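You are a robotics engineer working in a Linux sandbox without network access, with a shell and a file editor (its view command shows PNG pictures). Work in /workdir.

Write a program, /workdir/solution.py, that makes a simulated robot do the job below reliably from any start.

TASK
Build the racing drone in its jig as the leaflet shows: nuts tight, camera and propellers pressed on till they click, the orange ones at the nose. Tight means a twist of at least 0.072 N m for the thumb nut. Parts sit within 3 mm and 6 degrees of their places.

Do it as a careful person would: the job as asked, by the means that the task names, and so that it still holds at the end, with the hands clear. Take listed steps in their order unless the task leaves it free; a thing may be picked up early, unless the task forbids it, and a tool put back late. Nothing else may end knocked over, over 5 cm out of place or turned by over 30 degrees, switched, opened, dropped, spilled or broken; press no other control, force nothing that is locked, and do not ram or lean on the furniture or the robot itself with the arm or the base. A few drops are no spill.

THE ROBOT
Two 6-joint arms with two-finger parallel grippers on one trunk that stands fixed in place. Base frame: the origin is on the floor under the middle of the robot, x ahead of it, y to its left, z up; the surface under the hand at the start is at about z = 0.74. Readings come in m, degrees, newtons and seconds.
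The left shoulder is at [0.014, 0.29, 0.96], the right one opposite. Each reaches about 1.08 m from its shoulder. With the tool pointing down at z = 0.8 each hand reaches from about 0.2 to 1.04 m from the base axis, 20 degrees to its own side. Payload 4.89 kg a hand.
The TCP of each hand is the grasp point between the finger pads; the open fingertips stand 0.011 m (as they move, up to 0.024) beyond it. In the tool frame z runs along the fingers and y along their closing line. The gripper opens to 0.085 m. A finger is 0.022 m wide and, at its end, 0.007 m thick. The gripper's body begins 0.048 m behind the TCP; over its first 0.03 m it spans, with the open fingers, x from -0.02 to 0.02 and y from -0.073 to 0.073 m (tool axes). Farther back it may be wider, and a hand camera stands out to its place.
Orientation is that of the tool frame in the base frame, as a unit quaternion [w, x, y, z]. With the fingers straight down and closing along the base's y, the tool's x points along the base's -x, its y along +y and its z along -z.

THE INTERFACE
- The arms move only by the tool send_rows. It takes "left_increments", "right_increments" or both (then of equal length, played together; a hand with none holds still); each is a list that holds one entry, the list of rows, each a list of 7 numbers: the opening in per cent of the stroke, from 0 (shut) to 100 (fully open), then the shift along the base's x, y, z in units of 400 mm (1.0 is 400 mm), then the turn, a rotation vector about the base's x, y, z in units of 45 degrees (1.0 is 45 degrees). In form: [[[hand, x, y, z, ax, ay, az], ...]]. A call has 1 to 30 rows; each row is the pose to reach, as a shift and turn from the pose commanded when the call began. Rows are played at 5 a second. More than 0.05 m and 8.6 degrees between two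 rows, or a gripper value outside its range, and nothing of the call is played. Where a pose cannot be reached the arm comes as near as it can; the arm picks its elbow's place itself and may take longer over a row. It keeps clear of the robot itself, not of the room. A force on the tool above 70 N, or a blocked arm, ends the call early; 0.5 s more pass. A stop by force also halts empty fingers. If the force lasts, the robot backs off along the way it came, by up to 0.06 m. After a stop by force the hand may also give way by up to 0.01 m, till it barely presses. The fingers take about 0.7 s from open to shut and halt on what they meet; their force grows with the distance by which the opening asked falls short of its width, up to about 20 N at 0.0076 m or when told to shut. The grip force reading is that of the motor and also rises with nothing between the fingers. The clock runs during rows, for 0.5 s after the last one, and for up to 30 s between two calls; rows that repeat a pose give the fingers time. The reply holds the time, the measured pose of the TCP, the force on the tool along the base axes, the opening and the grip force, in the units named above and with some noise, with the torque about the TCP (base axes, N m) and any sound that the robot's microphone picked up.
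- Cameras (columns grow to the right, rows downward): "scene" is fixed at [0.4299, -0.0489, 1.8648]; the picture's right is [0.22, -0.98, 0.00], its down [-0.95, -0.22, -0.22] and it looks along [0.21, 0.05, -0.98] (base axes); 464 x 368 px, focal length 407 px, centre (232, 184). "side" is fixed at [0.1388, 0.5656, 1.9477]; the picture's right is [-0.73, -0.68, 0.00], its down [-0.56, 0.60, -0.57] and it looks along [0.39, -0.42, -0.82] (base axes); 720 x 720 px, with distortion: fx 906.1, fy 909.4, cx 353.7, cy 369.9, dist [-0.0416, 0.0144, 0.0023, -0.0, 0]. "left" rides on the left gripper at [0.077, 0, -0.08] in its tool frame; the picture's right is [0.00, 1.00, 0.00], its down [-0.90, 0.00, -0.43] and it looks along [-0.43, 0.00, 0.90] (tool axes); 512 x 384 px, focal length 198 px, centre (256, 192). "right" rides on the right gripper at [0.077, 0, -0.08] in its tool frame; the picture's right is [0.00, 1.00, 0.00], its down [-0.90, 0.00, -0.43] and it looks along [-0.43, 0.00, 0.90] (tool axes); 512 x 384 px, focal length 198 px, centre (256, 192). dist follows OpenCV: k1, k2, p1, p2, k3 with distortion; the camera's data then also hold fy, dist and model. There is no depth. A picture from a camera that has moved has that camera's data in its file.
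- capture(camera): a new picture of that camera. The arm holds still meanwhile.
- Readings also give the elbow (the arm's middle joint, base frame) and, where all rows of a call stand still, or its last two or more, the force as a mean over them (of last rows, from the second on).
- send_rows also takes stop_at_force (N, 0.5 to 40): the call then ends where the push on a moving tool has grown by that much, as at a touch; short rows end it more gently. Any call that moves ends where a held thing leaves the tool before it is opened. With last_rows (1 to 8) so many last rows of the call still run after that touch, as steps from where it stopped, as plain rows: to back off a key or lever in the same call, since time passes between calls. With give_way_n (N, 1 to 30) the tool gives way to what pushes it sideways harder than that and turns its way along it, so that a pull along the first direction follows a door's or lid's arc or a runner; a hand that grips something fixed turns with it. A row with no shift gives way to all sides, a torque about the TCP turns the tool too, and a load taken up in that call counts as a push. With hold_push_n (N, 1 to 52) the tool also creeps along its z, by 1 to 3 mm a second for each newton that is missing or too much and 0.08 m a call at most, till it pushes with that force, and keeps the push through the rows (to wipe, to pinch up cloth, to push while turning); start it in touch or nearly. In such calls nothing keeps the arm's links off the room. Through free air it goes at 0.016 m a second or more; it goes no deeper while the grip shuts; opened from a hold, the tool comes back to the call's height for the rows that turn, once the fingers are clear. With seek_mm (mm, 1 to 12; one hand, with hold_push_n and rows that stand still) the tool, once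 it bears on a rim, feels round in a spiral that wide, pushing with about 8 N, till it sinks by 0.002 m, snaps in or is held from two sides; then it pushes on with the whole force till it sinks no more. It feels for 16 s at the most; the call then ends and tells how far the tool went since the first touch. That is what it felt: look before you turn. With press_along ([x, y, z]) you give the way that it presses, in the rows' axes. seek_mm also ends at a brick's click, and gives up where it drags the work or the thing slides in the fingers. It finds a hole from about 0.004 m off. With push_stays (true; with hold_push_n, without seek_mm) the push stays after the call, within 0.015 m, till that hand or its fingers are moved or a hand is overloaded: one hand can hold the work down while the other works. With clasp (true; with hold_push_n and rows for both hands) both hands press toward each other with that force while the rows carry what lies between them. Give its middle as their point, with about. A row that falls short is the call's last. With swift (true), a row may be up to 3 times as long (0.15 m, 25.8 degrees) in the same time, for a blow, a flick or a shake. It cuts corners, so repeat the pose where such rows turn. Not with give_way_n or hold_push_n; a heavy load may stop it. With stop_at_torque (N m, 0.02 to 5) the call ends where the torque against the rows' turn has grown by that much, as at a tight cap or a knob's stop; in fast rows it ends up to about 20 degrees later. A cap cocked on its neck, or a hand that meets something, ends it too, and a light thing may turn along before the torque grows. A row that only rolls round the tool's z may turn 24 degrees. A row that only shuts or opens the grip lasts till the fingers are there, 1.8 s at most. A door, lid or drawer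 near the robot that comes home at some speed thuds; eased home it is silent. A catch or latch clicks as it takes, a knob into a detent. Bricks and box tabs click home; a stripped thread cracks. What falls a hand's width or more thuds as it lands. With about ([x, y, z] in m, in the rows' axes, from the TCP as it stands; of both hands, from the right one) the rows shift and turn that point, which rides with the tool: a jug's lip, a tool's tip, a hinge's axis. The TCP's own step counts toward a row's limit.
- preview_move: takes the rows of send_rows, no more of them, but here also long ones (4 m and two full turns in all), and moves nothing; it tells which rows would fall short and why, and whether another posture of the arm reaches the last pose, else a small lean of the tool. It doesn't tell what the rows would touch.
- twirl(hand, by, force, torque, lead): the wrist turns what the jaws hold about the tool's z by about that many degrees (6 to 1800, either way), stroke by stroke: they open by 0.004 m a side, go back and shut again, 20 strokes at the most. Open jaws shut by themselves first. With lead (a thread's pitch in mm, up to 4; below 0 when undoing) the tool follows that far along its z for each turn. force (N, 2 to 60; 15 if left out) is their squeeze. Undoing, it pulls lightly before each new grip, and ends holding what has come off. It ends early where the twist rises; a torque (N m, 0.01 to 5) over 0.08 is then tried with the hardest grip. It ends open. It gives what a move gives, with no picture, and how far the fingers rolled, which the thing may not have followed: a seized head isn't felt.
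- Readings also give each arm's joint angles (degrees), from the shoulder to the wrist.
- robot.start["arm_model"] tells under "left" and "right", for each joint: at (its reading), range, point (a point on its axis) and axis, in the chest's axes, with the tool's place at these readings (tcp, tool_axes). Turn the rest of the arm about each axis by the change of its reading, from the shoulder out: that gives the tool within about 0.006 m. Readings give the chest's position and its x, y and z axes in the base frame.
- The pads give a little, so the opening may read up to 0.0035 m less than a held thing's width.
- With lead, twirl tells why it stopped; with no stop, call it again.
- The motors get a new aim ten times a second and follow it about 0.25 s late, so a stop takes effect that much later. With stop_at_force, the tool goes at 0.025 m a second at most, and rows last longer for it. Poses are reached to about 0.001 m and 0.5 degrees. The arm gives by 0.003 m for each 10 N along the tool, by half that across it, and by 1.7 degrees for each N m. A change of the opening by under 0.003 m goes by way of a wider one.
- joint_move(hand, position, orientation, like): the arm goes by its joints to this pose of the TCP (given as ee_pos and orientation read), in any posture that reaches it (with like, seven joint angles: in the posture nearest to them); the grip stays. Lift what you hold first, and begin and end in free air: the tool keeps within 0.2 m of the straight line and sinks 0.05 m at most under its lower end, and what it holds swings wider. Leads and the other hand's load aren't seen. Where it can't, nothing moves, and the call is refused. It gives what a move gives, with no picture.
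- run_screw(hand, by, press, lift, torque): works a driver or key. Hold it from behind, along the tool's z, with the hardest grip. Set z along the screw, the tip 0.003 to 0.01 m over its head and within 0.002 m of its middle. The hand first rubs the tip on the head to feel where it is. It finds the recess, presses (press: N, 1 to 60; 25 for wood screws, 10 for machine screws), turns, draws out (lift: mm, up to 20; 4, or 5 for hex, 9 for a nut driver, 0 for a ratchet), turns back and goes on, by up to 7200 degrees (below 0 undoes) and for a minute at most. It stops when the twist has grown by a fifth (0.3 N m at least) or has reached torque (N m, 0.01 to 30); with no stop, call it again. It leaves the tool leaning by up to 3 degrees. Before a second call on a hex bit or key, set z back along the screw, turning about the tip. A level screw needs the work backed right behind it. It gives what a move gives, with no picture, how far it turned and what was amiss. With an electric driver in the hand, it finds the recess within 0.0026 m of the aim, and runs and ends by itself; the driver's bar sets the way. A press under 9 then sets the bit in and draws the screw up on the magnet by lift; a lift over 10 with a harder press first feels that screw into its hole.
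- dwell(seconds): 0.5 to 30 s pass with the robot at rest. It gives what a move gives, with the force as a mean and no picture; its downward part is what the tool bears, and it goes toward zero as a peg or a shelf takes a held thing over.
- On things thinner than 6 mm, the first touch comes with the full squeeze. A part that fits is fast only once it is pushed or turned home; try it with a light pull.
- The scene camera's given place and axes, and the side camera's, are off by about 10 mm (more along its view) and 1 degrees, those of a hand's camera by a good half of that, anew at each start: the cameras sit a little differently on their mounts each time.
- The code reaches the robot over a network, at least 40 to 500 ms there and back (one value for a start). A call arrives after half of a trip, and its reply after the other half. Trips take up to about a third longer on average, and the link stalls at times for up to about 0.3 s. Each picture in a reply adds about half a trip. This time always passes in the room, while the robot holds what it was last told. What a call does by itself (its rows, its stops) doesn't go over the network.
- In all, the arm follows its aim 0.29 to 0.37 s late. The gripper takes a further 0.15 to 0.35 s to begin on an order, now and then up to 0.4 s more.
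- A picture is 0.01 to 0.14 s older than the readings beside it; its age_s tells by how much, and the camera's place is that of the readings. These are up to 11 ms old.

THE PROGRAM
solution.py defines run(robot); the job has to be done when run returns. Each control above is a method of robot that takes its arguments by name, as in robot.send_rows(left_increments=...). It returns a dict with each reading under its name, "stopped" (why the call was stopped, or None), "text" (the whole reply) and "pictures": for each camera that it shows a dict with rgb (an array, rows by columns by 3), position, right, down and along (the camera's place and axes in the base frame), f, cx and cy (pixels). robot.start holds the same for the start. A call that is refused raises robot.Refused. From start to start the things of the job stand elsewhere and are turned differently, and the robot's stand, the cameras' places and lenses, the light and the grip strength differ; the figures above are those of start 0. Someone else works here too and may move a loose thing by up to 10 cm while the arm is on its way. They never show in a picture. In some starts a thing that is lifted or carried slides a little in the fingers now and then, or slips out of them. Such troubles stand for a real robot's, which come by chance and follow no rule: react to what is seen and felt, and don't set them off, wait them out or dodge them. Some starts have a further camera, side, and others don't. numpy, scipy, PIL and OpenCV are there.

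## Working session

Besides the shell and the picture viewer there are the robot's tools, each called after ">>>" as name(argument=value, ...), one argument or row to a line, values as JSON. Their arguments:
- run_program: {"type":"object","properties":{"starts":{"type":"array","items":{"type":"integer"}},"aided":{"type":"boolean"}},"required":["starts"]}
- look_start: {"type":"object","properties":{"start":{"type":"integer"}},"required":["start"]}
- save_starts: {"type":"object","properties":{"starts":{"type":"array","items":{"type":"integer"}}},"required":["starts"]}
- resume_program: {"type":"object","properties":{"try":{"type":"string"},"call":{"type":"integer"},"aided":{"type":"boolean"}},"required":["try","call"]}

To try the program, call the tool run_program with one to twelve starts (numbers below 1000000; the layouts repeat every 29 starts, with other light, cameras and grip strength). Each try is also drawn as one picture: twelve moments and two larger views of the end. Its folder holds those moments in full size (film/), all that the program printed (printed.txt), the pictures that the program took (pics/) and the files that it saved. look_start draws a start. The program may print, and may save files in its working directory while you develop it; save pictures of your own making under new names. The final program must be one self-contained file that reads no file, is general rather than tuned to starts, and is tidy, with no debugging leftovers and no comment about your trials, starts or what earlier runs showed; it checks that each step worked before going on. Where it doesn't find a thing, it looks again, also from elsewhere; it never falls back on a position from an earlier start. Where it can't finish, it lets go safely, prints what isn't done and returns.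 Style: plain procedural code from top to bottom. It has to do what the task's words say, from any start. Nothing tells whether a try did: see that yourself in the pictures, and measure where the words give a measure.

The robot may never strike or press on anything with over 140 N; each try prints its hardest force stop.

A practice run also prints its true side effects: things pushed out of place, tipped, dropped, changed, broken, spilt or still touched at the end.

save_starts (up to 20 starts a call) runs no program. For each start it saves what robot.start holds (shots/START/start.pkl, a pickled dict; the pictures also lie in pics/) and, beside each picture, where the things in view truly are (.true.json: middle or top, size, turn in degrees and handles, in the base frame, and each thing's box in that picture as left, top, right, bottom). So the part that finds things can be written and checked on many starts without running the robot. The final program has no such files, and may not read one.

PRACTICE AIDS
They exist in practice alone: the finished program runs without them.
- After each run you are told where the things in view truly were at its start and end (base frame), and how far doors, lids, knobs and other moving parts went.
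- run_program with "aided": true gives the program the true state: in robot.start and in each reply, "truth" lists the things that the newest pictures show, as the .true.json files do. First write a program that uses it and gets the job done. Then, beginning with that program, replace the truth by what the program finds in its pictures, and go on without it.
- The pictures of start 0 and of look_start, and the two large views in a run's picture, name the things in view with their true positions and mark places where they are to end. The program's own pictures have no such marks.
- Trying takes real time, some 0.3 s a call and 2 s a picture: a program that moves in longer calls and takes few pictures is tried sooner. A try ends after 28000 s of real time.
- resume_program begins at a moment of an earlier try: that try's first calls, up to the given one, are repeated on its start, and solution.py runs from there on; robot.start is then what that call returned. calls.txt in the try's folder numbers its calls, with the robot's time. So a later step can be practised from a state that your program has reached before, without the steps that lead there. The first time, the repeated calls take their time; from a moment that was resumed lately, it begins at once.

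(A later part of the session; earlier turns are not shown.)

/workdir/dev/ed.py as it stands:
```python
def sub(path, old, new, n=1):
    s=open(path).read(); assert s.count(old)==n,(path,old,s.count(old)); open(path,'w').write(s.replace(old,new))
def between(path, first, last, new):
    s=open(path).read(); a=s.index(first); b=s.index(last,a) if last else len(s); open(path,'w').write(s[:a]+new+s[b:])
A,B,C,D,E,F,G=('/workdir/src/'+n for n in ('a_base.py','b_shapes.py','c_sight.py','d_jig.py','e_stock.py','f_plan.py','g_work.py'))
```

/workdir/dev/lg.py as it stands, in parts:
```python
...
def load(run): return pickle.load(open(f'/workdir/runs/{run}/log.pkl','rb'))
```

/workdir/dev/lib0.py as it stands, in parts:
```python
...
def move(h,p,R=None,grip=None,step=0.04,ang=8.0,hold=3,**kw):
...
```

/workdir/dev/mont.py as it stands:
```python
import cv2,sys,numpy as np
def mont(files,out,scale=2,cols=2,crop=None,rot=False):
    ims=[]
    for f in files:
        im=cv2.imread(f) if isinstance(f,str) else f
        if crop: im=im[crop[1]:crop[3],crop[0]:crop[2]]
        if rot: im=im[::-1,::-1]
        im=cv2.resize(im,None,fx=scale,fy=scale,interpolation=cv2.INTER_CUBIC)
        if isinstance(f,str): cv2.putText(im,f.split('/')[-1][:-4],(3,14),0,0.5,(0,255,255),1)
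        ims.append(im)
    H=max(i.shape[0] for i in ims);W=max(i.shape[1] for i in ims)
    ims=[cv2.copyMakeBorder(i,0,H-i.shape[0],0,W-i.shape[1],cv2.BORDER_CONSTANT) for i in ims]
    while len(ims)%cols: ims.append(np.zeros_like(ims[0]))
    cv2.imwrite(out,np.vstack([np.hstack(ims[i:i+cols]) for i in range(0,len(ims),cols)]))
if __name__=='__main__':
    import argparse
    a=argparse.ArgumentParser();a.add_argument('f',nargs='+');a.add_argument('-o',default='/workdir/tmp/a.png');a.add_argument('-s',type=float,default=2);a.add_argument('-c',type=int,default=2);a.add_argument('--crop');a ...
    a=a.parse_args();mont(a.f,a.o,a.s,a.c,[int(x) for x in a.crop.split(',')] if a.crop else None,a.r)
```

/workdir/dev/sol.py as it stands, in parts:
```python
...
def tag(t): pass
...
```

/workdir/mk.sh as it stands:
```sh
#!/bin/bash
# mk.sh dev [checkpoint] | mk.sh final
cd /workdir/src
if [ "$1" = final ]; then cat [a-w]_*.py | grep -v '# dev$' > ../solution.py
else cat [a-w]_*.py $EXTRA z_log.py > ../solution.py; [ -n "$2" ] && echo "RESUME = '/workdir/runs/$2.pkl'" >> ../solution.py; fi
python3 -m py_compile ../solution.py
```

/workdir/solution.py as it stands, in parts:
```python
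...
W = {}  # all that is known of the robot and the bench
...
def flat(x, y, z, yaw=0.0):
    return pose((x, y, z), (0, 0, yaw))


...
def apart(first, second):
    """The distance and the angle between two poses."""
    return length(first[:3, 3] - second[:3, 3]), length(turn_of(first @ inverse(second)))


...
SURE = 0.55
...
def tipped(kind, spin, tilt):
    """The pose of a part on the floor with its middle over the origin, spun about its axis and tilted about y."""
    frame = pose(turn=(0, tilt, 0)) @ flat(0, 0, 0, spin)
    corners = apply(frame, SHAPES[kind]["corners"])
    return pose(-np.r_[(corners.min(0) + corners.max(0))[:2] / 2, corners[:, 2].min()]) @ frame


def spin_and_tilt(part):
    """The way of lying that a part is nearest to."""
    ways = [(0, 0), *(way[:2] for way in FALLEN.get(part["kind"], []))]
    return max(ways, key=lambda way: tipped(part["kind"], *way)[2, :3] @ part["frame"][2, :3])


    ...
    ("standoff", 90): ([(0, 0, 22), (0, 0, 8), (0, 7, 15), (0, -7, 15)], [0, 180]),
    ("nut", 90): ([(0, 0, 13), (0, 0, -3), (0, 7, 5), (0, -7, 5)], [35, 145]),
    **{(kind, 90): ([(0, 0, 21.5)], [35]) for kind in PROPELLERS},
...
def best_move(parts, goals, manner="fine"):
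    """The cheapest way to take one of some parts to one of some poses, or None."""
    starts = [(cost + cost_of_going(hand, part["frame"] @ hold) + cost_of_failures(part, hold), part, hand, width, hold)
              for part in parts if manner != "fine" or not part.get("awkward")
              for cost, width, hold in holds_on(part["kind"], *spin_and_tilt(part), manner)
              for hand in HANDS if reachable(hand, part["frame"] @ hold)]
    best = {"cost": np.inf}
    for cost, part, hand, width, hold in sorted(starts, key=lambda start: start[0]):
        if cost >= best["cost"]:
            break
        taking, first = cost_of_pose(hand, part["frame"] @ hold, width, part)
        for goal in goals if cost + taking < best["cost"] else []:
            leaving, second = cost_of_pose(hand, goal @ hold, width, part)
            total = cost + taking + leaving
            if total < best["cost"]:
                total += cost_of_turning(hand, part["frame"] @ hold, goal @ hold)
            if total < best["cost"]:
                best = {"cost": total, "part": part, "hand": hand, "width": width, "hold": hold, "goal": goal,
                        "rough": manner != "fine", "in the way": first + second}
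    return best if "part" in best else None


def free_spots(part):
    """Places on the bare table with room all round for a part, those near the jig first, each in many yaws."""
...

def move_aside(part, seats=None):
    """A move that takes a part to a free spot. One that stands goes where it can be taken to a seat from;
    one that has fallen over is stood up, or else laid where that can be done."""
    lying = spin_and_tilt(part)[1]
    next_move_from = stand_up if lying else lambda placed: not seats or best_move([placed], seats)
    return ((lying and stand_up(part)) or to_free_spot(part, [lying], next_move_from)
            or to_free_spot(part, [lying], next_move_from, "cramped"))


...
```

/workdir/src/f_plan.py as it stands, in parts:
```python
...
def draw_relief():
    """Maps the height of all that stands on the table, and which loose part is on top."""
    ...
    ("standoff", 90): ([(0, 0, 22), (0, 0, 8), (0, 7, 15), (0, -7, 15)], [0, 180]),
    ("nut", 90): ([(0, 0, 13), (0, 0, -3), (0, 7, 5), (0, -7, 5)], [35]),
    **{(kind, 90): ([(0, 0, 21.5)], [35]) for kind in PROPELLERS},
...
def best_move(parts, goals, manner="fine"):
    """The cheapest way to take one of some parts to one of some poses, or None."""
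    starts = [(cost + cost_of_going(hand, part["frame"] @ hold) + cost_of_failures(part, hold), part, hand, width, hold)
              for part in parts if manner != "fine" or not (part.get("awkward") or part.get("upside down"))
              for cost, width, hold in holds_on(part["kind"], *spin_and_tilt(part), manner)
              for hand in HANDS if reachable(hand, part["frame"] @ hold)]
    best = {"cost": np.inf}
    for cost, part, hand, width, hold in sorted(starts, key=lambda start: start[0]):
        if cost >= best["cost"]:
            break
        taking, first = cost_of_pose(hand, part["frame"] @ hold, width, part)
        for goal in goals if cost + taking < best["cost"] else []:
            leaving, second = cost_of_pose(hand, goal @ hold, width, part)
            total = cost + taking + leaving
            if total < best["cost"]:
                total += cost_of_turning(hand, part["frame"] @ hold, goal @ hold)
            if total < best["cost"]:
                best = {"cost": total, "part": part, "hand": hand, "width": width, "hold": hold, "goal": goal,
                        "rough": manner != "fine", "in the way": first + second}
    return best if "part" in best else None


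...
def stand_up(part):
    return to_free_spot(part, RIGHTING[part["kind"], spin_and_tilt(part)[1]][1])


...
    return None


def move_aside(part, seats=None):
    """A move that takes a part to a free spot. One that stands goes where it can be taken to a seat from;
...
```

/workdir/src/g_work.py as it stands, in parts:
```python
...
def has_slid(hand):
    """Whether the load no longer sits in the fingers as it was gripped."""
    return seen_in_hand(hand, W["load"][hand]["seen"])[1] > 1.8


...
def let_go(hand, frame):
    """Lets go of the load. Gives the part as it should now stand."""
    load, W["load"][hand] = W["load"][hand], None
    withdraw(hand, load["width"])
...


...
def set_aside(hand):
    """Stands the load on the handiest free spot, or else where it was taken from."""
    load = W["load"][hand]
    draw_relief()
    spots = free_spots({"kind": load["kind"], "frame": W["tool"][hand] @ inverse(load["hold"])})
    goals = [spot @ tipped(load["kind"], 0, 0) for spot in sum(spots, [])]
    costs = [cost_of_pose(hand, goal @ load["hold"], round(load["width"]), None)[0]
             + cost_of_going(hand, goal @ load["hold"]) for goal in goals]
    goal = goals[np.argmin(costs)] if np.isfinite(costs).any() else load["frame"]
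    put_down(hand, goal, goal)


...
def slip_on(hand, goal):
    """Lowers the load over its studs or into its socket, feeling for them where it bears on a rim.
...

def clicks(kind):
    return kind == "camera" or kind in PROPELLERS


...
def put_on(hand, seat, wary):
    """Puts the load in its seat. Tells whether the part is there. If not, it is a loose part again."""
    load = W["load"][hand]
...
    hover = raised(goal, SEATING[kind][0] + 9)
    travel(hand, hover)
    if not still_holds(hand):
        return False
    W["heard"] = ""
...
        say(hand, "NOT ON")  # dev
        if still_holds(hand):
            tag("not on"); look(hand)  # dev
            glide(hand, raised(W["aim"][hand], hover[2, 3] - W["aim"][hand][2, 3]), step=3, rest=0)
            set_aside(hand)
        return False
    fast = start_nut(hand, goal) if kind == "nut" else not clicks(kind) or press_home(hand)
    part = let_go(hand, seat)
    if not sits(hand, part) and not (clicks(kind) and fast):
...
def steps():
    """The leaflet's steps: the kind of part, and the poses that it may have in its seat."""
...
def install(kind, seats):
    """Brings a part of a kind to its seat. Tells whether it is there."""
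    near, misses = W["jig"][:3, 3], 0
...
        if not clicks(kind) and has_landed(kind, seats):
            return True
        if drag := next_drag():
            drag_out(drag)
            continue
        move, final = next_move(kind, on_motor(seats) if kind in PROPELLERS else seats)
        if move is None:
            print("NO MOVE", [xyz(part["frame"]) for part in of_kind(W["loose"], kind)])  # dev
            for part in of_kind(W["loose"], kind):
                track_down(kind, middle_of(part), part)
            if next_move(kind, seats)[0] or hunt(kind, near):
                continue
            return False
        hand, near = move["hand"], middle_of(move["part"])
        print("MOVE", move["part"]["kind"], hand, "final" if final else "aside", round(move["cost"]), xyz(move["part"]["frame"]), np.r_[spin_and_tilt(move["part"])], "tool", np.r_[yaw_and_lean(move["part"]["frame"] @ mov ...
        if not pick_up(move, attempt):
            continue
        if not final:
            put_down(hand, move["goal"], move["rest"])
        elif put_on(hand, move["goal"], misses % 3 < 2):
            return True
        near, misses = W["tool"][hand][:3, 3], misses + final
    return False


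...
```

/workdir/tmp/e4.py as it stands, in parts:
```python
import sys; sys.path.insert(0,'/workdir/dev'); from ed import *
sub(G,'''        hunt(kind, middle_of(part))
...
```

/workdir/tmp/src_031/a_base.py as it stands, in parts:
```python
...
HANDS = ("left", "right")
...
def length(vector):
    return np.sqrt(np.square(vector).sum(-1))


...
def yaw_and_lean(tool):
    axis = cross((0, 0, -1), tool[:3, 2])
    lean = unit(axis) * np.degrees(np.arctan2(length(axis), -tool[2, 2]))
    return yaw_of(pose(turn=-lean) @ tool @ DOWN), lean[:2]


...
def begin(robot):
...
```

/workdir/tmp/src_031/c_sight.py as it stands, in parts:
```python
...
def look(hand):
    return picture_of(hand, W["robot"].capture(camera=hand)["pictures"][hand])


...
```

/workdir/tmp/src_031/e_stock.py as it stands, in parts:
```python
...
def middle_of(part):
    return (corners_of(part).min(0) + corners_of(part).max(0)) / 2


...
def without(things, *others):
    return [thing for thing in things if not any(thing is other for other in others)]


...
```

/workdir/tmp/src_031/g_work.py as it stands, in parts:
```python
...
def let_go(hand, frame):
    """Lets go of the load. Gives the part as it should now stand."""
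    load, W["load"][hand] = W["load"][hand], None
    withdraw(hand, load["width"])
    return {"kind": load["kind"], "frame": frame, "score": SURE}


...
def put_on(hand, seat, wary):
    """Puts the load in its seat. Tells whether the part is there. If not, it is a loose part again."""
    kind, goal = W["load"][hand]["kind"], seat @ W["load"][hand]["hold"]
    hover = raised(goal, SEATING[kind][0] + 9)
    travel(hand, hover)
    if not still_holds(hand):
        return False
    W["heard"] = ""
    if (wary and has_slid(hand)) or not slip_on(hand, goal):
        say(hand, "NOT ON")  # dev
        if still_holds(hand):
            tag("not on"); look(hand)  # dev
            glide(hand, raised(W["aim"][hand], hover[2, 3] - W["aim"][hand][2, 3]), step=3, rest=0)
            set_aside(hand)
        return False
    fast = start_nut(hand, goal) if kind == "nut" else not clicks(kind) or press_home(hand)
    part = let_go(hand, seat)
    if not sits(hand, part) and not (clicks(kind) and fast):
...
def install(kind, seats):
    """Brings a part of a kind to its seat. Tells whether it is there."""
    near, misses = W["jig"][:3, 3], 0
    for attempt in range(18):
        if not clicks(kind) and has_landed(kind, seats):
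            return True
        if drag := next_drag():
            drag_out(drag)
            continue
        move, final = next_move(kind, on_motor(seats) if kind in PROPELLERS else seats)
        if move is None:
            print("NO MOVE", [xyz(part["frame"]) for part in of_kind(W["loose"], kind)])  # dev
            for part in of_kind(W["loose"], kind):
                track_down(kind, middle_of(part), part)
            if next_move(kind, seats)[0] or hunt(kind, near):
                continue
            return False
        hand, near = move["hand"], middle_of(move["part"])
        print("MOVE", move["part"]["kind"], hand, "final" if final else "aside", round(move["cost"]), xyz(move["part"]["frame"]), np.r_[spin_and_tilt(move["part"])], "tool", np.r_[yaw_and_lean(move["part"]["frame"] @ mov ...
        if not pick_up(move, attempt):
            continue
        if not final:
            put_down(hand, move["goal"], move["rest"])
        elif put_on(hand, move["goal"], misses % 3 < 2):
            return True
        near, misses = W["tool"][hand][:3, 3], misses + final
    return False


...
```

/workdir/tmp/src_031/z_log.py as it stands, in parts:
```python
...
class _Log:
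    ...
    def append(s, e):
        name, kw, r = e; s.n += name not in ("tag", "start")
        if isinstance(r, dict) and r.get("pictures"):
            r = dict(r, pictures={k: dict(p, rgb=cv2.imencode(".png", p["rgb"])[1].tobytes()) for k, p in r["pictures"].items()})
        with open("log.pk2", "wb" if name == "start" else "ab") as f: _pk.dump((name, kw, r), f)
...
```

```bash
cd /workdir && md5sum solution.py tmp/solution_031.py && diff -rq src tmp/src_031; python3 - <<'E'
import sys
sys.path.insert(0,'/workdir/dev')
from ed import *
sub(F,'''(0, 7, 5), (0, -7, 5)], [35, 145]),''','''(0, 7, 5), (0, -7, 5)], [35]),''')
sub(F,'''if manner != "fine" or not part.get("awkward")
''','''if manner != "fine" or not (part.get("awkward") or part.get("upside down"))
''')
sub(F,'''def move_aside(part, seats=None):''','''def tip_over(nut):
    """A move that lays a nut that stands upside down on its side, on a free spot where it can be stood up."""
    for spots in free_spots(nut):
        goals = [spot @ tipped("nut", spin, 75) for spot in spots for spin in range(0, 360, 90)]
        if move := best_move([nut], goals, "rough"):
            x, y = -move["goal"][:2, 2]  # the way that its true top then faces
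            return {**move, "rest": spots[0] @ flat(0, 0, 0, np.degrees(np.arctan2(y, x))) @ tipped("nut", 0, 90)}
    return None


def move_aside(part, seats=None):''')
sub(F,'''    lying = spin_and_tilt(part)[1]
    next_move_from =''','''    lying = spin_and_tilt(part)[1]
    if part.get("upside down") and not lying:
        return tip_over(part)
    next_move_from =''')
sub(G,'''    return {"kind": load["kind"], "frame": frame, "score": SURE}
''','''    return {"kind": load["kind"], "frame": frame, "score": SURE, "upside down": load.get("met no thread")}
''')
sub(G,'''    kind, goal = W["load"][hand]["kind"], seat @ W["load"][hand]["hold"]
    hover =''','''    load = W["load"][hand]
    kind, goal = load["kind"], seat @ load["hold"]
    hover =''')
sub(G,'''    if (wary and has_slid(hand)) or not slip_on(hand, goal):
''','''    went_on = not (wary and has_slid(hand)) and slip_on(hand, goal)
    load["met no thread"] = kind == "nut" and W["tool"][hand][2, 3] < goal[2, 3] + 1.2 and apart(W["tool"][hand], goal)[0] < 4
    if load["met no thread"] or not went_on:
''')
sub(G,'for attempt in range(18):','for attempt in range(24):')
E
grep -n "met no thread" src/g_work.py; ls tmp/W*.pkl | tr '\n' ' '
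```

```text
622313584de4ddfc8a1ccbe4be6eb8ed  solution.py
622313584de4ddfc8a1ccbe4be6eb8ed  tmp/solution_031.py
223:    return {"kind": load["kind"], "frame": frame, "score": SURE, "upside down": load.get("met no thread")}
346:    load["met no thread"] = kind == "nut" and W["tool"][hand][2, 3] < goal[2, 3] + 1.2 and apart(W["tool"][hand], goal)[0] < 4
347:    if load["met no thread"] or not went_on:
tmp/W0.pkl tmp/W1.pkl tmp/W10.pkl tmp/W14.pkl tmp/W19.pkl tmp/W23.pkl tmp/W27.pkl tmp/W3.pkl tmp/W4.pkl tmp/W9.pkl 
```

```bash
cd /workdir && python3 - <<'E'
import sys
sys.path.insert(0,'/workdir/dev')
from ed import *
sub(G,'''kind == "nut" and W["tool"][hand][2, 3] < goal[2, 3] + 1.2 and apart(W["tool"][hand], goal)[0] < 4
''','''kind == "nut" and is_right_down(hand, goal)
''')
sub(G,'''def clicks(kind):''','''def is_right_down(hand, goal):
    """Whether the load has sunk all the way to its seat. Unturned, a nut does so only if it is upside down."""
    return W["tool"][hand][2, 3] < goal[2, 3] + 1.2 and apart(W["tool"][hand], goal)[0] < 4


def clicks(kind):''')
E
cat > src/x15.py <<'E'


class Done(Exception): pass
def start_nut(hand, goal):
    print("THREAD MET"); tag("thread"); look(hand); raise Done
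_of_kind, PICK = of_kind, []
_next_move = next_move
def next_move(kind, seats):
    for p in W["loose"]:
        if p["kind"] == "nut" and any(length(middle_of(p) - q) < 12 for q in PICK): p["other"] = True
    global of_kind
    of_kind = lambda things, k: [p for p in _of_kind(things, k) if not p.get("other")]
    try: return _next_move(kind, seats)
    finally: of_kind = _of_kind
def build():
    kind, seats = steps()[12]
    draw_relief()
    nut = best_move(of_kind(W["loose"], "nut"), seats)["part"]
    PICK[:] = [middle_of(p) for p in without(of_kind(W["loose"], "nut"), nut)]
    nut["upside down"] = True
    t0, _pick = _tm.time(), pick_up
    def pick(move, attempt):
        if _tm.time() - t0 > 780: raise Done
        return _pick(move, attempt)
    globals()["pick_up"] = pick
    try: print("RESULT", install(kind, seats))
    except Done: pass
    for h in HANDS:
        if W["load"][h]: let_go(h, seats[0])
    W["faults"].append("test")
E
cat > tmp/t_tip.py <<'E'
import sys; sys.path.insert(0,'/workdir/dev')
from sol import *
for l in (0,4,9,19):
    st=pickle.load(open(f'/workdir/shots/{l}/start.pkl','rb')); begin(types.SimpleNamespace(start=st))
    K=pickle.load(open(f'/workdir/tmp/W{l}.pkl','rb'))
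    for k in ('jig','loose','bench','bare','wall'):
        if k in K: W[k]=K[k]
    if W['bench'].shape[0]<1000: W['bench']=np.kron(W['bench'],np.ones((4,4))).astype(np.float32)
    W['dropped']=True
    for nut in of_kind(W['loose'],'nut'):
        draw_relief(); t=time.time(); m=tip_over(nut); t1=time.time()-t
        if not m: print(l,nut['frame'][:2,3],'none',round(t1,1)); continue
        s=stand_up({'kind':'nut','frame':m['rest']})
        print(l,nut['frame'][:2,3],m['hand'],round(m['cost']),np.r_[yaw_and_lean(nut['frame']@m['hold'])],np.r_[yaw_and_lean(m['goal']@m['hold'])],round(t1,1),m['goal'][:3,2],m['rest'][:3,2],s and round(s['cost']))
E
timeout 200 python3 tmp/t_tip.py
```

```text
0 [ 877.18 -364.95] right 90 [ 89.48 -60.     0.55] [90. 15.  0.] 0.8 [-0.   -0.97  0.26] [0. 1. 0.] 6
0 [ 853.24 -414.66] right 90 [ 89.72 -60.     0.3 ] [90. 15.  0.] 0.7 [-0.   -0.97  0.26] [0. 1. 0.] 6
0 [ 975.7  -371.34] none 2.1
0 [ 972.04 -271.35] none 2.1
4 [ 817.07 -333.07] right 90 [ 87.8  -59.96   2.3 ] [90. 15.  0.] 0.7 [-0.   -0.97  0.26] [0. 1. 0.] 5
4 [ 868.69 -313.65] right 99 [ 93.85 -59.86  -4.03] [90. 15.  0.] 0.6 [-0.   -0.97  0.26] [0. 1. 0.] 6
4 [ 926.94 -228.94] none 2.4
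4 [ 866.86 -361.98] right 91 [ 84.79 -59.75   5.45] [90. 15.  0.] 0.7 [-0.   -0.97  0.26] [0. 1. 0.] 5
9 [ 766.07 -366.17] right 98 [ 85.54 -59.82   4.66] [90. 15.  0.] 0.8 [-0.   -0.97  0.26] [0. 1. 0.] 12
9 [ 835.39 -422.29] right 93 [ 97.27 -59.52  -7.59] [90. 15.  0.] 0.7 [-0.   -0.97  0.26] [0. 1. 0.] 12
9 [1037.17 -328.31] none 1.8
9 [ 816.34 -469.11] right 90 [ 85.23 -59.79   4.99] [90. 15.  0.] 0.6 [-0.   -0.97  0.26] [0. 1. 0.] 12
19 [ 831.66 -360.46] right 240 [ 89.82 -60.     0.19] [90. 15.  0.] 0.7 [-0.   -0.97  0.26] [0. 1. 0.] 5
19 [ 942.35 -273.61] none 2.4
19 [1041.18 -257.32] none 1.2
19 [ 836.94 -408.25] right 240 [ 84.84 -59.76   5.4 ] [90. 15.  0.] 0.6 [-0.   -0.97  0.26] [0. 1. 0.] 5
```

```bash
cd /workdir && python3 - <<'E'
s=open('src/x15.py').read()
s=s.replace('''    nut = best_move(of_kind(W["loose"], "nut"), seats)["part"]
''','''    nut = min(filter(None, map(tip_over, of_kind(W["loose"], "nut"))), key=lambda m: m["cost"])["part"]
    W["dropped"] = True
''').replace("> 780","> 660")
open('src/x15.py','w').write(s)
E
EXTRA=x15.py ./mk.sh dev
```

```text
(no output)
```

>>> run_program(
  starts=[0,2,4,5,8,9],
)

```text
start 0: the program ran to its end; ended at 278 s after 160 calls; force stops 0; side effects: none; picture: runs/033_start0/film.png
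truly, at the start (base frame, m): motor arm middle [0.512, 0.198, 0.757], turned -40.0 degrees; motor arm middle [0.931, 0.011, 0.757], turned 73.0 degrees; motor arm middle [0.541, 0.053, 0.757], turned 119.0 degrees; motor arm middle [0.83, 0.197, 0.757], turned -99.0 degrees; speed controller middle [0.595, 0.331, 0.744], turned -158.0 degrees; flight controller middle [0.749, 0.29, 0.744], turned -82.0 degrees; standoff middle [0.755, -0.493, 0.755], turned 158.0 degrees; standoff middle [0.916, -0.085, 0.755], turned 137.0 degrees; standoff middle [0.759, -0.407, 0.755], turned -163.0 degrees; standoff middle [0.631, -0.269, 0.755], turned 124.0 degrees; top plate middle [0.642, -0.458, 0.745], turned 137.0 degrees; push-on propeller middle [0.599, -0.194, 0.748], turned -166.0 degrees; push-on propeller middle [0.788, -0.232, 0.748], turned -87.0 degrees; push-on propeller middle [0.728, -0.237, 0.748], turned -102.0 degrees; push-on propeller middle [0.834, -0.252, 0.748], turned -88.0 degrees; thumb nut middle [0.971, -0.272, 0.745], turned 157.0 degrees
truly, at the end (base frame, m): motor arm middle [0.512, 0.198, 0.757], turned -40.0 degrees; motor arm middle [0.931, 0.011, 0.757], turned 73.0 degrees; motor arm middle [0.541, 0.053, 0.757], turned 119.0 degrees; motor arm middle [0.83, 0.197, 0.757], turned -99.0 degrees; speed controller middle [0.595, 0.331, 0.744], turned -158.0 degrees; flight controller middle [0.749, 0.29, 0.744], turned -82.0 degrees; standoff middle [0.755, -0.493, 0.755], turned 158.0 degrees; standoff middle [0.916, -0.085, 0.755], turned 137.0 degrees; standoff middle [0.759, -0.407, 0.755], turned -163.0 degrees; standoff middle [0.631, -0.269, 0.755], turned 124.0 degrees; top plate middle [0.642, -0.458, 0.745], turned 137.0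 degrees; push-on propeller middle [0.599, -0.194, 0.748], turned -166.0 degrees; push-on propeller middle [0.788, -0.232, 0.748], turned -87.0 degrees; push-on propeller middle [0.728, -0.237, 0.748], turned -102.0 degrees; push-on propeller middle [0.834, -0.252, 0.748], turned -88.0 degrees; thumb nut middle [0.971, -0.272, 0.745], turned 157.0 degrees
MB 200 real 392 cpu 18 Not done: test

start 2: the program ran to its end; ended at 332 s after 173 calls; force stops 0; side effects: none; picture: runs/033_start2/film.png
truly, at the start (base frame, m): motor arm middle [0.589, 0.17, 0.757], turned -76.0 degrees; motor arm middle [0.448, 0.253, 0.757], turned 36.0 degrees; motor arm middle [0.474, 0.122, 0.757], turned 90.0 degrees; motor arm middle [0.698, 0.207, 0.757], turned 178.0 degrees; speed controller middle [0.427, -0.047, 0.744], turned 110.0 degrees; flight controller middle [0.715, 0.27, 0.744], turned 58.0 degrees; standoff middle [0.415, -0.296, 0.755], turned 154.0 degrees; standoff middle [0.466, -0.286, 0.755], turned 125.0 degrees; standoff middle [0.747, -0.485, 0.755], turned -37.0 degrees; standoff middle [0.797, -0.281, 0.755], turned 155.0 degrees; top plate middle [0.47, -0.525, 0.745], turned -96.0 degrees; push-on propeller middle [0.521, -0.357, 0.748], turned -14.0 degrees; push-on propeller middle [0.629, -0.336, 0.748], turned -86.0 degrees; push-on propeller middle [0.561, -0.201, 0.748], turned -2.0 degrees; push-on propeller middle [0.695, -0.286, 0.748], turned -97.0 degrees; thumb nut middle [0.696, -0.409, 0.745], turned 56.0 degrees
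truly, at the end (base frame, m): motor arm middle [0.589, 0.17, 0.757], turned -76.0 degrees; motor arm middle [0.448, 0.253, 0.757], turned 36.0 degrees; motor arm middle [0.474, 0.122, 0.757], turned 90.0 degrees; motor arm middle [0.698, 0.207, 0.757], turned 178.0 degrees; speed controller middle [0.427, -0.047, 0.744], turned 110.0 degrees; flight controller middle [0.715, 0.27, 0.744], turned 58.0 degrees; standoff middle [0.415, -0.296, 0.755], turned 154.0 degrees; standoff middle [0.466, -0.286, 0.755], turned 125.0 degrees; standoff middle [0.747, -0.485, 0.755], turned -37.0 degrees; standoff middle [0.797, -0.281, 0.755], turned 155.0 degrees; top plate middle [0.47, -0.525, 0.745], turned -96.0 degrees; push-on propeller middle [0.521, -0.357, 0.748], turned -14.0 degrees; push-on propeller middle [0.629, -0.336, 0.748], turned -86.0 degrees; push-on propeller middle [0.561, -0.201, 0.748], turned -2.0 degrees; push-on propeller middle [0.695, -0.286, 0.748], turned -97.0 degrees; thumb nut middle [0.651, -0.045, 0.813], turned 8.0 degrees
MB 194 real 395 cpu 18 Not done: test

start 4: the program ran to its end; ended at 386 s after 224 calls; force stops 0; side effects: none; picture: runs/033_start4/film.png
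truly, at the start (base frame, m): motor arm middle [0.934, 0.402, 0.757], turned 33.0 degrees; motor arm middle [0.837, 0.215, 0.757], turned 76.0 degrees; motor arm middle [0.567, 0.302, 0.757], turned 105.0 degrees; motor arm middle [0.88, 0.039, 0.757], turned 75.0 degrees; speed controller middle [0.721, 0.397, 0.744], turned 7.0 degrees; flight controller middle [0.831, 0.461, 0.744], turned 45.0 degrees; standoff middle [0.74, -0.052, 0.763], turned -156.0 degrees; standoff middle [0.931, -0.362, 0.755], turned 65.0 degrees; standoff middle [0.931, -0.298, 0.755], turned -26.0 degrees; standoff middle [0.633, -0.12, 0.755], turned 165.0 degrees; top plate middle [0.611, -0.368, 0.745], turned 25.0 degrees; push-on propeller middle [0.513, -0.174, 0.748], turned -166.0 degrees; push-on propeller middle [0.746, -0.198, 0.748], turned -91.0 degrees; push-on propeller middle [0.598, -0.267, 0.748], turned 9.0 degrees; push-on propeller middle [0.708, -0.259, 0.748], turned -92.0 degrees; thumb nut middle [0.925, -0.23, 0.745], turned -74.0 degrees
truly, at the end (base frame, m): motor arm middle [0.934, 0.402, 0.757], turned 33.0 degrees; motor arm middle [0.837, 0.215, 0.757], turned 76.0 degrees; motor arm middle [0.567, 0.302, 0.757], turned 105.0 degrees; motor arm middle [0.88, 0.039, 0.757], turned 75.0 degrees; speed controller middle [0.721, 0.397, 0.744], turned 7.0 degrees; flight controller middle [0.831, 0.461, 0.744], turned 45.0 degrees; standoff middle [0.571, 0.002, 0.755], turned -151.0 degrees; standoff middle [0.931, -0.362, 0.755], turned 65.0 degrees; standoff middle [0.931, -0.298, 0.755], turned -26.0 degrees; standoff middle [0.633, -0.12, 0.755], turned 165.0 degrees; top plate middle [0.611, -0.368, 0.745], turned 25.0 degrees; push-on propeller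 middle [0.513, -0.174, 0.748], turned -166.0 degrees; push-on propeller middle [0.746, -0.198, 0.748], turned -91.0 degrees; push-on propeller middle [0.598, -0.267, 0.748], turned 9.0 degrees; push-on propeller middle [0.708, -0.259, 0.748], turned -92.0 degrees; thumb nut middle [0.925, -0.23, 0.745], turned -74.0 degrees
MB 195 real 461 cpu 30 Not done: test

start 5: the program ran to its end; ended at 324 s after 166 calls; force stops 0; side effects: none; picture: runs/033_start5/film.png
truly, at the start (base frame, m): motor arm middle [0.442, 0.158, 0.757], turned -52.0 degrees; motor arm middle [0.512, 0.368, 0.757], turned -174.0 degrees; motor arm middle [0.592, 0.169, 0.757], turned 97.0 degrees; motor arm middle [0.679, 0.221, 0.757], turned 122.0 degrees; speed controller middle [0.737, 0.349, 0.744], turned 48.0 degrees; flight controller middle [0.408, 0.314, 0.744], turned -94.0 degrees; standoff middle [0.798, 0.096, 0.755], turned -140.0 degrees; standoff middle [0.66, -0.474, 0.755], turned -53.0 degrees; standoff middle [0.747, -0.486, 0.755], turned -21.0 degrees; standoff middle [0.882, -0.374, 0.755], turned 83.0 degrees; top plate middle [0.411, -0.388, 0.745], turned 69.0 degrees; push-on propeller middle [0.468, -0.234, 0.748], turned -31.0 degrees; push-on propeller middle [0.649, -0.278, 0.748], turned -98.0 degrees; push-on propeller middle [0.583, -0.274, 0.748], turned -74.0 degrees; push-on propeller middle [0.709, -0.28, 0.748], turned -97.0 degrees; thumb nut middle [0.725, -0.382, 0.745], turned 117.0 degrees
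truly, at the end (base frame, m): motor arm middle [0.442, 0.158, 0.757], turned -52.0 degrees; motor arm middle [0.512, 0.368, 0.757], turned -174.0 degrees; motor arm middle [0.592, 0.169, 0.757], turned 97.0 degrees; motor arm middle [0.679, 0.221, 0.757], turned 122.0 degrees; speed controller middle [0.737, 0.349, 0.744], turned 48.0 degrees; flight controller middle [0.408, 0.314, 0.744], turned -94.0 degrees; standoff middle [0.798, 0.096, 0.755], turned -140.0 degrees; standoff middle [0.66, -0.474, 0.755], turned -53.0 degrees; standoff middle [0.747, -0.486, 0.755], turned -21.0 degrees; standoff middle [0.882, -0.374, 0.755], turned 83.0 degrees; top plate middle [0.411, -0.388, 0.745], turned 69.0 degrees; push-on propeller middle [0.468, -0.234, 0.748], turned -31.0 degrees; push-on propeller middle [0.649, -0.278, 0.748], turned -98.0 degrees; push-on propeller middle [0.583, -0.274, 0.748], turned -74.0 degrees; push-on propeller middle [0.709, -0.28, 0.748], turned -97.0 degrees; thumb nut middle [0.725, -0.382, 0.745], turned 117.0 degrees
MB 202 real 427 cpu 19 Not done: test

start 8: the program ran to its end; ended at 215 s after 120 calls; force stops 0; side effects: none; picture: runs/033_start8/film.png
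truly, at the start (base frame, m): motor arm middle [0.63, 0.223, 0.757], turned 122.0 degrees; motor arm middle [0.531, 0.337, 0.757], turned 173.0 degrees; motor arm middle [0.797, 0.352, 0.757], turned -133.0 degrees; motor arm middle [0.712, 0.215, 0.757], turned 88.0 degrees; speed controller middle [0.399, 0.228, 0.744], turned 107.0 degrees; flight controller middle [0.522, 0.099, 0.744], turned 142.0 degrees; standoff middle [0.445, -0.083, 0.755], turned -58.0 degrees; standoff middle [0.757, -0.503, 0.755], turned 121.0 degrees; standoff middle [0.688, -0.167, 0.763], turned -144.0 degrees; standoff middle [0.62, -0.392, 0.755], turned 124.0 degrees; top plate middle [0.493, -0.487, 0.745], turned 113.0 degrees; push-on propeller middle [0.396, -0.165, 0.748], turned -54.0 degrees; push-on propeller middle [0.631, -0.268, 0.748], turned -90.0 degrees; push-on propeller middle [0.568, -0.273, 0.748], turned -113.0 degrees; push-on propeller middle [0.695, -0.309, 0.748], turned -97.0 degrees; thumb nut middle [0.662, -0.429, 0.745], turned -61.0 degrees
truly, at the end (base frame, m): motor arm middle [0.63, 0.223, 0.757], turned 122.0 degrees; motor arm middle [0.531, 0.337, 0.757], turned 173.0 degrees; motor arm middle [0.797, 0.352, 0.757], turned -133.0 degrees; motor arm middle [0.712, 0.215, 0.757], turned 88.0 degrees; speed controller middle [0.399, 0.228, 0.744], turned 107.0 degrees; flight controller middle [0.522, 0.099, 0.744], turned 142.0 degrees; standoff middle [0.445, -0.083, 0.755], turned -58.0 degrees; standoff middle [0.757, -0.503, 0.755], turned 121.0 degrees; standoff middle [0.472, -0.118, 0.755], turned -144.0 degrees; standoff middle [0.62, -0.392, 0.755], turned 124.0 degrees; top plate middle [0.493, -0.487, 0.745], turned 113.0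 degrees; push-on propeller middle [0.396, -0.165, 0.748], turned -54.0 degrees; push-on propeller middle [0.631, -0.268, 0.748], turned -90.0 degrees; push-on propeller middle [0.568, -0.273, 0.748], turned -113.0 degrees; push-on propeller middle [0.695, -0.309, 0.748], turned -97.0 degrees; thumb nut middle [0.662, -0.429, 0.745], turned -61.0 degrees
MB 396 real 305 cpu 23 Not done: test

start 9: the program ran to its end; ended at 404 s after 216 calls; force stops 0; side effects: none; picture: runs/033_start9/film.png
truly, at the start (base frame, m): motor arm middle [0.854, 0.05, 0.757], turned 104.0 degrees; motor arm middle [0.913, 0.398, 0.757], turned 174.0 degrees; motor arm middle [0.527, 0.009, 0.757], turned 63.0 degrees; motor arm middle [0.502, 0.16, 0.757], turned 47.0 degrees; speed controller middle [0.727, 0.303, 0.744], turned -88.0 degrees; flight controller middle [0.795, 0.179, 0.744], turned 48.0 degrees; standoff middle [0.576, -0.112, 0.755], turned -87.0 degrees; standoff middle [0.88, -0.306, 0.765], turned -81.0 degrees; standoff middle [0.949, -0.248, 0.755], turned -164.0 degrees; standoff middle [0.481, -0.197, 0.755], turned -131.0 degrees; top plate middle [0.728, -0.456, 0.745], turned 8.0 degrees; push-on propeller middle [0.586, -0.256, 0.748], turned -86.0 degrees; push-on propeller middle [0.749, -0.263, 0.748], turned -98.0 degrees; push-on propeller middle [0.663, -0.281, 0.748], turned -93.0 degrees; push-on propeller middle [0.798, -0.251, 0.748], turned -90.0 degrees; thumb nut middle [0.766, -0.366, 0.745], turned 33.0 degrees
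truly, at the end (base frame, m): motor arm middle [0.854, 0.05, 0.757], turned 104.0 degrees; motor arm middle [0.913, 0.398, 0.757], turned 174.0 degrees; motor arm middle [0.527, 0.009, 0.757], turned 63.0 degrees; motor arm middle [0.502, 0.16, 0.757], turned 47.0 degrees; speed controller middle [0.727, 0.303, 0.744], turned -88.0 degrees; flight controller middle [0.795, 0.179, 0.744], turned 48.0 degrees; standoff middle [0.576, -0.112, 0.755], turned -87.0 degrees; standoff middle [0.88, -0.306, 0.765], turned -81.0 degrees; standoff middle [0.949, -0.248, 0.755], turned -164.0 degrees; standoff middle [0.481, -0.197, 0.755], turned -131.0 degrees; top plate middle [0.728, -0.456, 0.745], turned 8.0 degrees; push-on propeller middle [0.586, -0.256, 0.748], turned -86.0 degrees; push-on propeller middle [0.749, -0.263, 0.748], turned -98.0 degrees; push-on propeller middle [0.663, -0.281, 0.748], turned -93.0 degrees; push-on propeller middle [0.798, -0.251, 0.748], turned -90.0 degrees; thumb nut middle [0.766, -0.366, 0.745], turned 33.0 degrees
MB 375 real 534 cpu 24 Not done: test
```

```bash
cd /workdir && ./mk.sh final; for s in 0 2 4 5 8 9; do echo "== $s"; grep -E "^MOVE|touch|seek|THREAD|LOST|RESULT|put down|shut|failed|NO MOVE|Error" runs/033_start$s/out.txt | sed -E 's/: err.* gap/ gap/; s/stopped in row [0-9]+ \((left|right) hand\): //' | cut -c1-150; done
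```

```text
== 0
MOVE nut right aside 91 [ 853.07 -414.34  739.3     0.  ] [0 0] tool [ 90. -60.   0.] -> [ 620.   -121.12  747.01   -0.  ] [90. 15.  0.]
  #55 t=104.2 r=3 shut gap 13.9
  #60 t=113.0 r=5 put down 0.1 gap 13.9 FORCE
MOVE nut right aside 8 [ 620.   -131.05  747.45   90.  ] [ 0 90] tool [-90.  -0.   0.] -> [612.  -56.9 743.7  90. ] [-90.  55.  -0.]
  #76 t=139.3 r=2 shut gap 14.2
  #81 t=147.4 r=3 put down 0.7 gap 14.2 FORCE
MOVE nut right final 8 [612.  -54.  739.3  90. ] [0 0] tool [-90.  -0.   0.] -> [800.82   4.04 803.7   90.02] [-89.98  -0.    -0.  ]
  #91 t=162.8 r=2 shut gap 14.0
  #98 t=174.5 r=4 touch -4.6 side [-0.22  0.01] gap 14.0
  #103 t=183.2 r=4 put down -0.2 gap 14.0 FORCE
MOVE nut right aside 86 [620.  -94.  739.3  90. ] [0 0] tool [-90.  60.  -0.] -> [612.   -50.88 747.01  90.  ] [-90. -15.  -0.]
  #113 t=200.6 r=3 shut gap 13.9
  #118 t=209.3 r=5 put down -0.4 gap 13.9 FORCE
MOVE nut right aside 8 [612.   -40.95 747.45 -90.  ] [ 0 90] tool [90.  0. -0.] -> [620.    0.9 743.7 -90. ] [ 90. -55.   0.]
  #133 t=234.1 r=2 shut gap 14.1
  #138 t=242.2 r=3 put down 0.1 gap 13.6 FORCE
MOVE nut right final 9 [620.   -2.  739.3 -90. ] [0 0] tool [90.  0. -0.] -> [800.82   4.04 803.7  -89.98] [90.02  0.    0.  ]
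  #148 t=257.6 r=2 shut gap 14.1
  #156 t=270.1 r=3 touch 0.3 side [-0.12  0.11] gap 14.1 FORCE
THREAD MET
== 2
MOVE nut right aside 87 [ 696.03 -409.77  739.3     0.  ] [0 0] tool [ 0.  0. 60.] -> [ 472.88 -162.    747.01   -0.  ] [ -0.   0. -15.]
MOVE nut right aside 88 [ 696.78 -409.19  742.92    0.  ] [0 0] tool [ 90. -60.   0.] -> [ 468.   -157.12  747.01   -0.  ] [90. 15.  0.]
MOVE nut right aside 14 [ 693.88 -405.58  751.06    2.08] [ 0 90] tool [-177.92   -0.      0.  ] -> [ 466.55 -164.51  743.7    60.  ] [-120.     47.63
MOVE nut right aside 87 [ 696.02 -408.98  739.3     5.  ] [0 0] tool [ 5.   -5.23 59.77] -> [ 472.88 -162.    747.01   -0.  ] [ -0.   0. -15.]
  #65 t=133.1 r=2 shut gap 14.8
  #70 t=142.5 r=4 put down 1.7 gap 14.1 FORCE
MOVE nut right aside 9 [ 462.95 -162.    747.45    0.  ] [ 0 90] tool [180.   0.   0.] -> [ 457.49 -100.55  743.7   -30.  ] [150.   -27.5  -47.63]
  #85 t=170.3 r=3 shut gap 14.1
  #90 t=179.6 r=3 put down 0.9 gap 14.1 FORCE
MOVE nut right final 8 [ 460.  -102.   739.3  -30. ] [0 0] tool [150.   0.   0.] -> [650.89 -45.82 803.7  -30.11] [149.89   0.     0.  ]
  #102 t=200.4 r=2 shut gap 14.3
  #109 t=213.5 r=5 touch -3.9 side [-0.1  -0.37] gap 14.3
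  #114 t=222.8 r=3 put down -0.5 gap 14.3 FORCE
MOVE nut right aside 84 [468.  -98.  739.3 -30. ] [0 0] tool [150.   -30.   -51.96] -> [ 419.78 -107.56  747.01  -30.  ] [150.     7.5   12.99]
  #124 t=241.7 r=2 shut gap 13.8
  #129 t=251.5 r=5 put down -1.1 gap 13.8 FORCE
MOVE nut right aside 9 [ 428.37 -112.53  747.45  150.  ] [ 0 90] tool [-30.  -0.  -0.] -> [ 469.45 -100.51  743.7   120.  ] [-60.    47.63  27.5 ]
  #144 t=279.5 r=2 shut gap 13.4
  #149 t=288.8 r=3 put down 1.3 gap 13.4 FORCE
MOVE nut right final 8 [468.  -98.  739.3 120. ] [0 0] tool [-60.  -0.  -0.] -> [650.89 -45.82 803.7  119.89] [-60.11  -0.    -0.  ]
  #159 t=306.2 r=3 shut gap 13.9
  #169 t=324.4 r=4 touch 0.1 side [0.15 0.37] gap 13.9 FORCE
THREAD MET
== 4
MOVE standoff right aside 4 [740.71 -52.31 747.6   -5.  ] [0 0] tool [25.  0. -0.] -> [572.    2.  739.8   0. ] [30.  0. -0.]
  #61 t=105.1 r=2 shut gap 12.1
  #66 t=112.2 r=3 put down -0.3 gap 12.1 FORCE
MOVE nut right aside 89 [ 816.05 -331.94  739.3     0.  ] [0 0] tool [ 90. -60.   0.] -> [568.   -61.12 747.01  -0.  ] [90. 15.  0.]
MOVE nut right aside 13 [ 810.45 -332.61  747.45   10.44] [ 0 90] tool [-169.56   -0.      0.  ] -> [566.55 -68.51 743.7   60.  ] [-120.     47.63  -2
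MOVE nut right aside 87 [ 816.18 -332.46  739.3     5.  ] [0 0] tool [ 95.   -59.77  -5.23] -> [568.   -65.12 747.01  -0.  ] [90. 15.  0.]
MOVE nut right aside 10 [ 812.42 -335.6   747.45   55.05] [ 0 90] tool [-124.95   -0.      0.  ] -> [566.55 -68.51 743.7   60.  ] [-120.     47.63  -2
MOVE nut right aside 87 [ 816.18 -332.51  739.3    -5.  ] [0 0] tool [ 85.   -59.77   5.23] -> [568.   -65.12 747.01  -0.  ] [90. 15.  0.]
MOVE nut right aside 21 [ 810.58 -331.92  747.45    3.08] [ 0 90] tool [ 3.08 -0.64 11.98] -> [565.1 -66.  743.7   0. ] [  0.   0. -43.]
MOVE nut right aside 87 [ 816.17 -332.21  739.3     5.  ] [0 0] tool [ 95.   -59.77  -5.23] -> [568.   -65.12 747.01  -0.  ] [90. 15.  0.]
MOVE nut right aside 10 [ 812.23 -335.37  747.45   54.49] [ 0 90] tool [-125.51   -0.      0.  ] -> [566.55 -68.51 743.7   60.  ] [-120.     47.63  -2
MOVE nut right aside 87 [ 816.12 -332.54  739.3    -5.  ] [0 0] tool [ 85.   -59.77   5.23] -> [568.   -65.12 747.01  -0.  ] [90. 15.  0.]
MOVE nut right aside 10 [ 812.37 -335.24  747.45   49.99] [ 0 90] tool [-130.01   -0.      0.  ] -> [566.55 -68.51 743.7   60.  ] [-120.     47.63  -2
MOVE nut right aside 87 [ 816.21 -332.48  739.3    -5.  ] [0 0] tool [ 85.   -59.77   5.23] -> [568.   -65.12 747.01  -0.  ] [90. 15.  0.]
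MOVE nut right aside 21 [ 810.22 -332.03  747.45    4.56] [ 0 90] tool [ 4.56 -0.95 11.96] -> [565.1 -66.  743.7   0. ] [  0.   0. -43.]
MOVE nut right aside 87 [ 816.22 -332.37  739.3    -5.  ] [0 0] tool [ 85.   -59.77   5.23] -> [568.   -65.12 747.01  -0.  ] [90. 15.  0.]
MOVE nut right aside 10 [ 812.02 -335.12  747.45   47.42] [ 0 90] tool [-132.58   -0.      0.  ] -> [566.55 -68.51 743.7   60.  ] [-120.     47.63  -2
MOVE nut right aside 87 [ 816.17 -332.52  739.3    -5.  ] [0 0] tool [ 85.   -59.77   5.23] -> [568.   -65.12 747.01  -0.  ] [90. 15.  0.]
MOVE nut right aside 10 [ 811.93 -334.83  747.45   46.42] [ 0 90] tool [-133.58   -0.      0.  ] -> [566.55 -68.51 743.7   60.  ] [-120.     47.63  -2
MOVE nut right aside 87 [ 816.07 -332.52  739.3     0.  ] [0 0] tool [ 90. -60.   0.] -> [568.   -65.12 747.01  -0.  ] [90. 15.  0.]
MOVE nut right aside 13 [ 810.27 -332.39  747.45   12.93] [ 0 90] tool [-167.07   -0.      0.  ] -> [566.55 -68.51 743.7   60.  ] [-120.     47.63  -2
MOVE nut right aside 87 [ 816.18 -332.67  739.3     5.  ] [0 0] tool [ 95.   -59.77  -5.23] -> [568.   -65.12 747.01  -0.  ] [90. 15.  0.]
  #132 t=239.8 r=2 shut gap 15.0
  #137 t=248.2 r=3 put down -1.1 gap 15.0 FORCE
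MOVE nut right aside 10 [568.   -75.05 747.45  90.  ] [ 0 90] tool [-90.  -0.   0.] -> [532.  -12.9 743.7  90. ] [-90.  55.  -0.]
  #154 t=274.8 r=2 shut gap 13.7
  #159 t=282.4 r=2 put down 1.0 gap 13.7 FORCE
MOVE nut right final 9 [532.  -10.  739.3  90. ] [0 0] tool [-120.   -0.    0.] -> [750.89  54.06 803.7   90.08] [-119.92   -0.      0.  ]
  #171 t=299.9 r=2 shut gap 14.8
  #179 t=312.6 r=4 touch -4.0 side [-0.2  -0.17] gap 14.8
  #184 t=320.8 r=4 put down -0.2 gap 14.8 FORCE
MOVE nut right aside 85 [568.  -42.  739.3  90. ] [0 0] tool [-90.  60.  -0.] -> [532.     9.12 747.01  90.  ] [-90. -15.  -0.]
  #195 t=338.8 r=3 shut gap 14.0
  #200 t=346.9 r=3 put down -1.6 gap 14.0 FORCE
MOVE nut left aside 9 [532.    19.05 747.45 -90.  ] [ 0 90] tool [90.  0. -0.] -> [560.   52.9 743.7 -90. ] [ 90. -55.   0.]
  #215 t=370.2 r=3 shut gap 13.9
  #220 t=377.6 r=4 put down 0.8 gap 13.9 FORCE
RESULT False
== 5
MOVE nut right aside 90 [ 697.62 -434.45  739.3     0.  ] [0 0] tool [ 90. -60.   0.] -> [ 472.   -145.12  747.01   -0.  ] [90. 15.  0.]
  #55 t=116.8 r=3 shut gap 13.9
  #60 t=126.6 r=5 put down -0.4 gap 13.9 FORCE
MOVE nut right aside 8 [ 472.   -155.05  747.45   90.  ] [ 0 90] tool [-90.  -0.   0.] -> [460.  -64.9 743.7  90. ] [-90.  55.  -0.]
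  #76 t=156.7 r=2 shut gap 14.1
  #81 t=166.0 r=4 put down 0.8 gap 14.1 FORCE
MOVE nut right final 8 [460.  -62.  739.3  90. ] [0 0] tool [-90.  -0.   0.] -> [650.84   3.99 803.7   90.13] [-89.87  -0.    -0.  ]
  #91 t=183.6 r=2 shut gap 14.1
  #99 t=198.7 r=5 touch -3.9 side [-0.34 -0.24] gap 14.1
  #104 t=208.6 r=4 put down -0.2 gap 14.1 FORCE
MOVE nut right aside 84 [468.  -94.  739.3  90. ] [0 0] tool [-90.  60.  -0.] -> [460.   -50.88 747.01  90.  ] [-90. -15.  -0.]
  #117 t=233.0 r=3 shut gap 14.1
  #122 t=242.7 r=3 put down -0.9 gap 14.1 FORCE
MOVE nut left aside 8 [460.   -40.95 747.45 -90.  ] [ 0 90] tool [90.  0. -0.] -> [444.   -3.1 743.7 -90. ] [ 90. -55.   0.]
  #137 t=271.0 r=2 shut gap 14.0
  #142 t=280.2 r=3 put down 0.7 gap 14.0 FORCE
MOVE nut left final 8 [444.   -6.  739.3 -90. ] [0 0] tool [90.  0. -0.] -> [650.84   3.99 803.7  -89.87] [90.13  0.    0.  ]
  #152 t=297.9 r=3 shut gap 13.9
  #162 t=315.6 r=3 touch 0.1 side [0.86 0.08] gap 13.9 FORCE
THREAD MET
== 8
MOVE standoff right aside 3 [ 687.97 -166.06  747.6     0.  ] [0 0] tool [ 0.  0. -0.] -> [ 472.  -118.   739.8    0. ] [ 0.  0. -0.]
  #55 t=99.6 r=3 shut gap 11.7
  #60 t=107.0 r=4 put down -0.2 gap 11.7 FORCE
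MOVE nut right aside 86 [ 608.86 -450.08  739.3     0.  ] [0 0] tool [ 0.  0. 60.] -> [ 472.88 -174.    747.01   -0.  ] [ -0.   0. -15.]
NO MOVE [array([ 848.95, -414.67,  739.3 ,    5.  ]), array([ 661.63, -429.  ,  739.3 ,    5.  ]), array([ 784.16, -418.66,  739.3 ,   -5.  ])]
MOVE nut right final 9 [ 609.02 -450.02  739.3  -122.65] [0 0] tool [-77.65  -0.    -0.  ] -> [ 650.74  -45.61  803.7  -119.84] [-74.84  -0.    -0.  ]
  #106 t=192.3 r=2 shut gap 14.5
  #116 t=208.6 r=6 touch 0.1 side [0.34 0.31] gap 13.8 FORCE
THREAD MET
== 9
MOVE nut right aside 91 [ 816.8  -468.31  739.3     5.  ] [0 0] tool [ 95.   -59.77  -5.23] -> [ 624.   -177.12  747.01   -0.  ] [90. 15.  0.]
  #56 t=105.5 r=3 shut gap 13.7
  #61 t=114.7 r=4 put down -1.4 gap 13.7 FORCE
MOVE nut right aside 14 [ 624.   -187.05  747.45   90.  ] [ 0 90] tool [-90.  -0.   0.] -> [ 569.45  -63.49  743.7  -120.  ] [ 60.   -47.63  27.5 ]
  #79 t=144.9 r=2 shut gap 13.9
  #85 t=156.8 r=3 put down 0.4 gap 13.9 FORCE
MOVE nut right final 8 [ 568.   -66.   739.3 -120. ] [0 0] tool [60.  0. -0.] -> [ 750.7     4.37  803.7  -119.87] [60.13  0.   -0.  ]
  #97 t=175.9 r=2 shut gap 13.9
  #104 t=187.9 r=4 touch -3.3 side [-0.05  0.48] gap 13.9
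  #109 t=197.0 r=5 put down -1.0 gap 13.9 FORCE
MOVE nut right aside 92 [ 568.   -22.   739.3 -120. ] [0 0] tool [-120.     51.96  -30.  ] -> [ 545.56  -66.22  747.01 -120.  ] [-120.    -12.99    7.
MOVE nut left aside 8 [573.23 -27.94 747.45 150.66] [ 0 90] tool [-29.34  -0.    -0.  ] -> [ 549.45  -63.49  743.7  -120.  ] [ 60.   -47.63  27.5 ]
MOVE nut right final 9 [567.58 -22.71 739.3    0.  ] [0 0] tool [-120.   -0.    0.] -> [750.7    4.37 803.7    0.13] [-119.87   -0.      0.  ]
  #126 t=228.7 r=3 shut gap 14.1
  #136 t=245.5 r=6 touch -4.6 side [0.1  0.13] gap 14.1
  #141 t=254.3 r=3 put down -0.7 gap 14.1 FORCE
MOVE nut right aside 85 [568.  -22.  739.3   0. ] [0 0] tool [-90.  60.  -0.] -> [544.   -66.88 747.01  -0.  ] [-90. -15.  -0.]
  #153 t=275.5 r=1 shut gap 0.0
  #153 t=275.5 r=1 grip failed gap 0.0
MOVE nut left aside 114 [ 587.89   10.56  740.86 -154.17] [0 0] tool [-154.5   -20.07   40.54] -> [ 568.22  -27.56  747.01 -150.  ] [-150.      7.5   
  #169 t=321.6 r=2 shut gap 14.0
  #174 t=331.5 r=4 put down 1.4 gap 14.0 FORCE
MOVE nut left aside 9 [559.63 -32.52 747.45  30.  ] [ 0 90] tool [-150.   -0.    0.] -> [ 545.45  -67.49  743.7  -120.  ] [ 60.   -47.63  27.5 ]
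  #189 t=353.8 r=3 shut gap 14.0
  #195 t=367.2 r=3 put down 0.0 gap 14.0 FORCE
MOVE nut left final 10 [ 544.   -70.   739.3 -120. ] [0 0] tool [60.  0. -0.] -> [ 750.7     4.37  803.7  -119.87] [60.13  0.   -0.  ]
  #205 t=383.5 r=2 shut gap 14.0
  #212 t=396.2 r=4 touch 0.3 side [ 0.34 -0.17] gap 14.0 FORCE
THREAD MET
```

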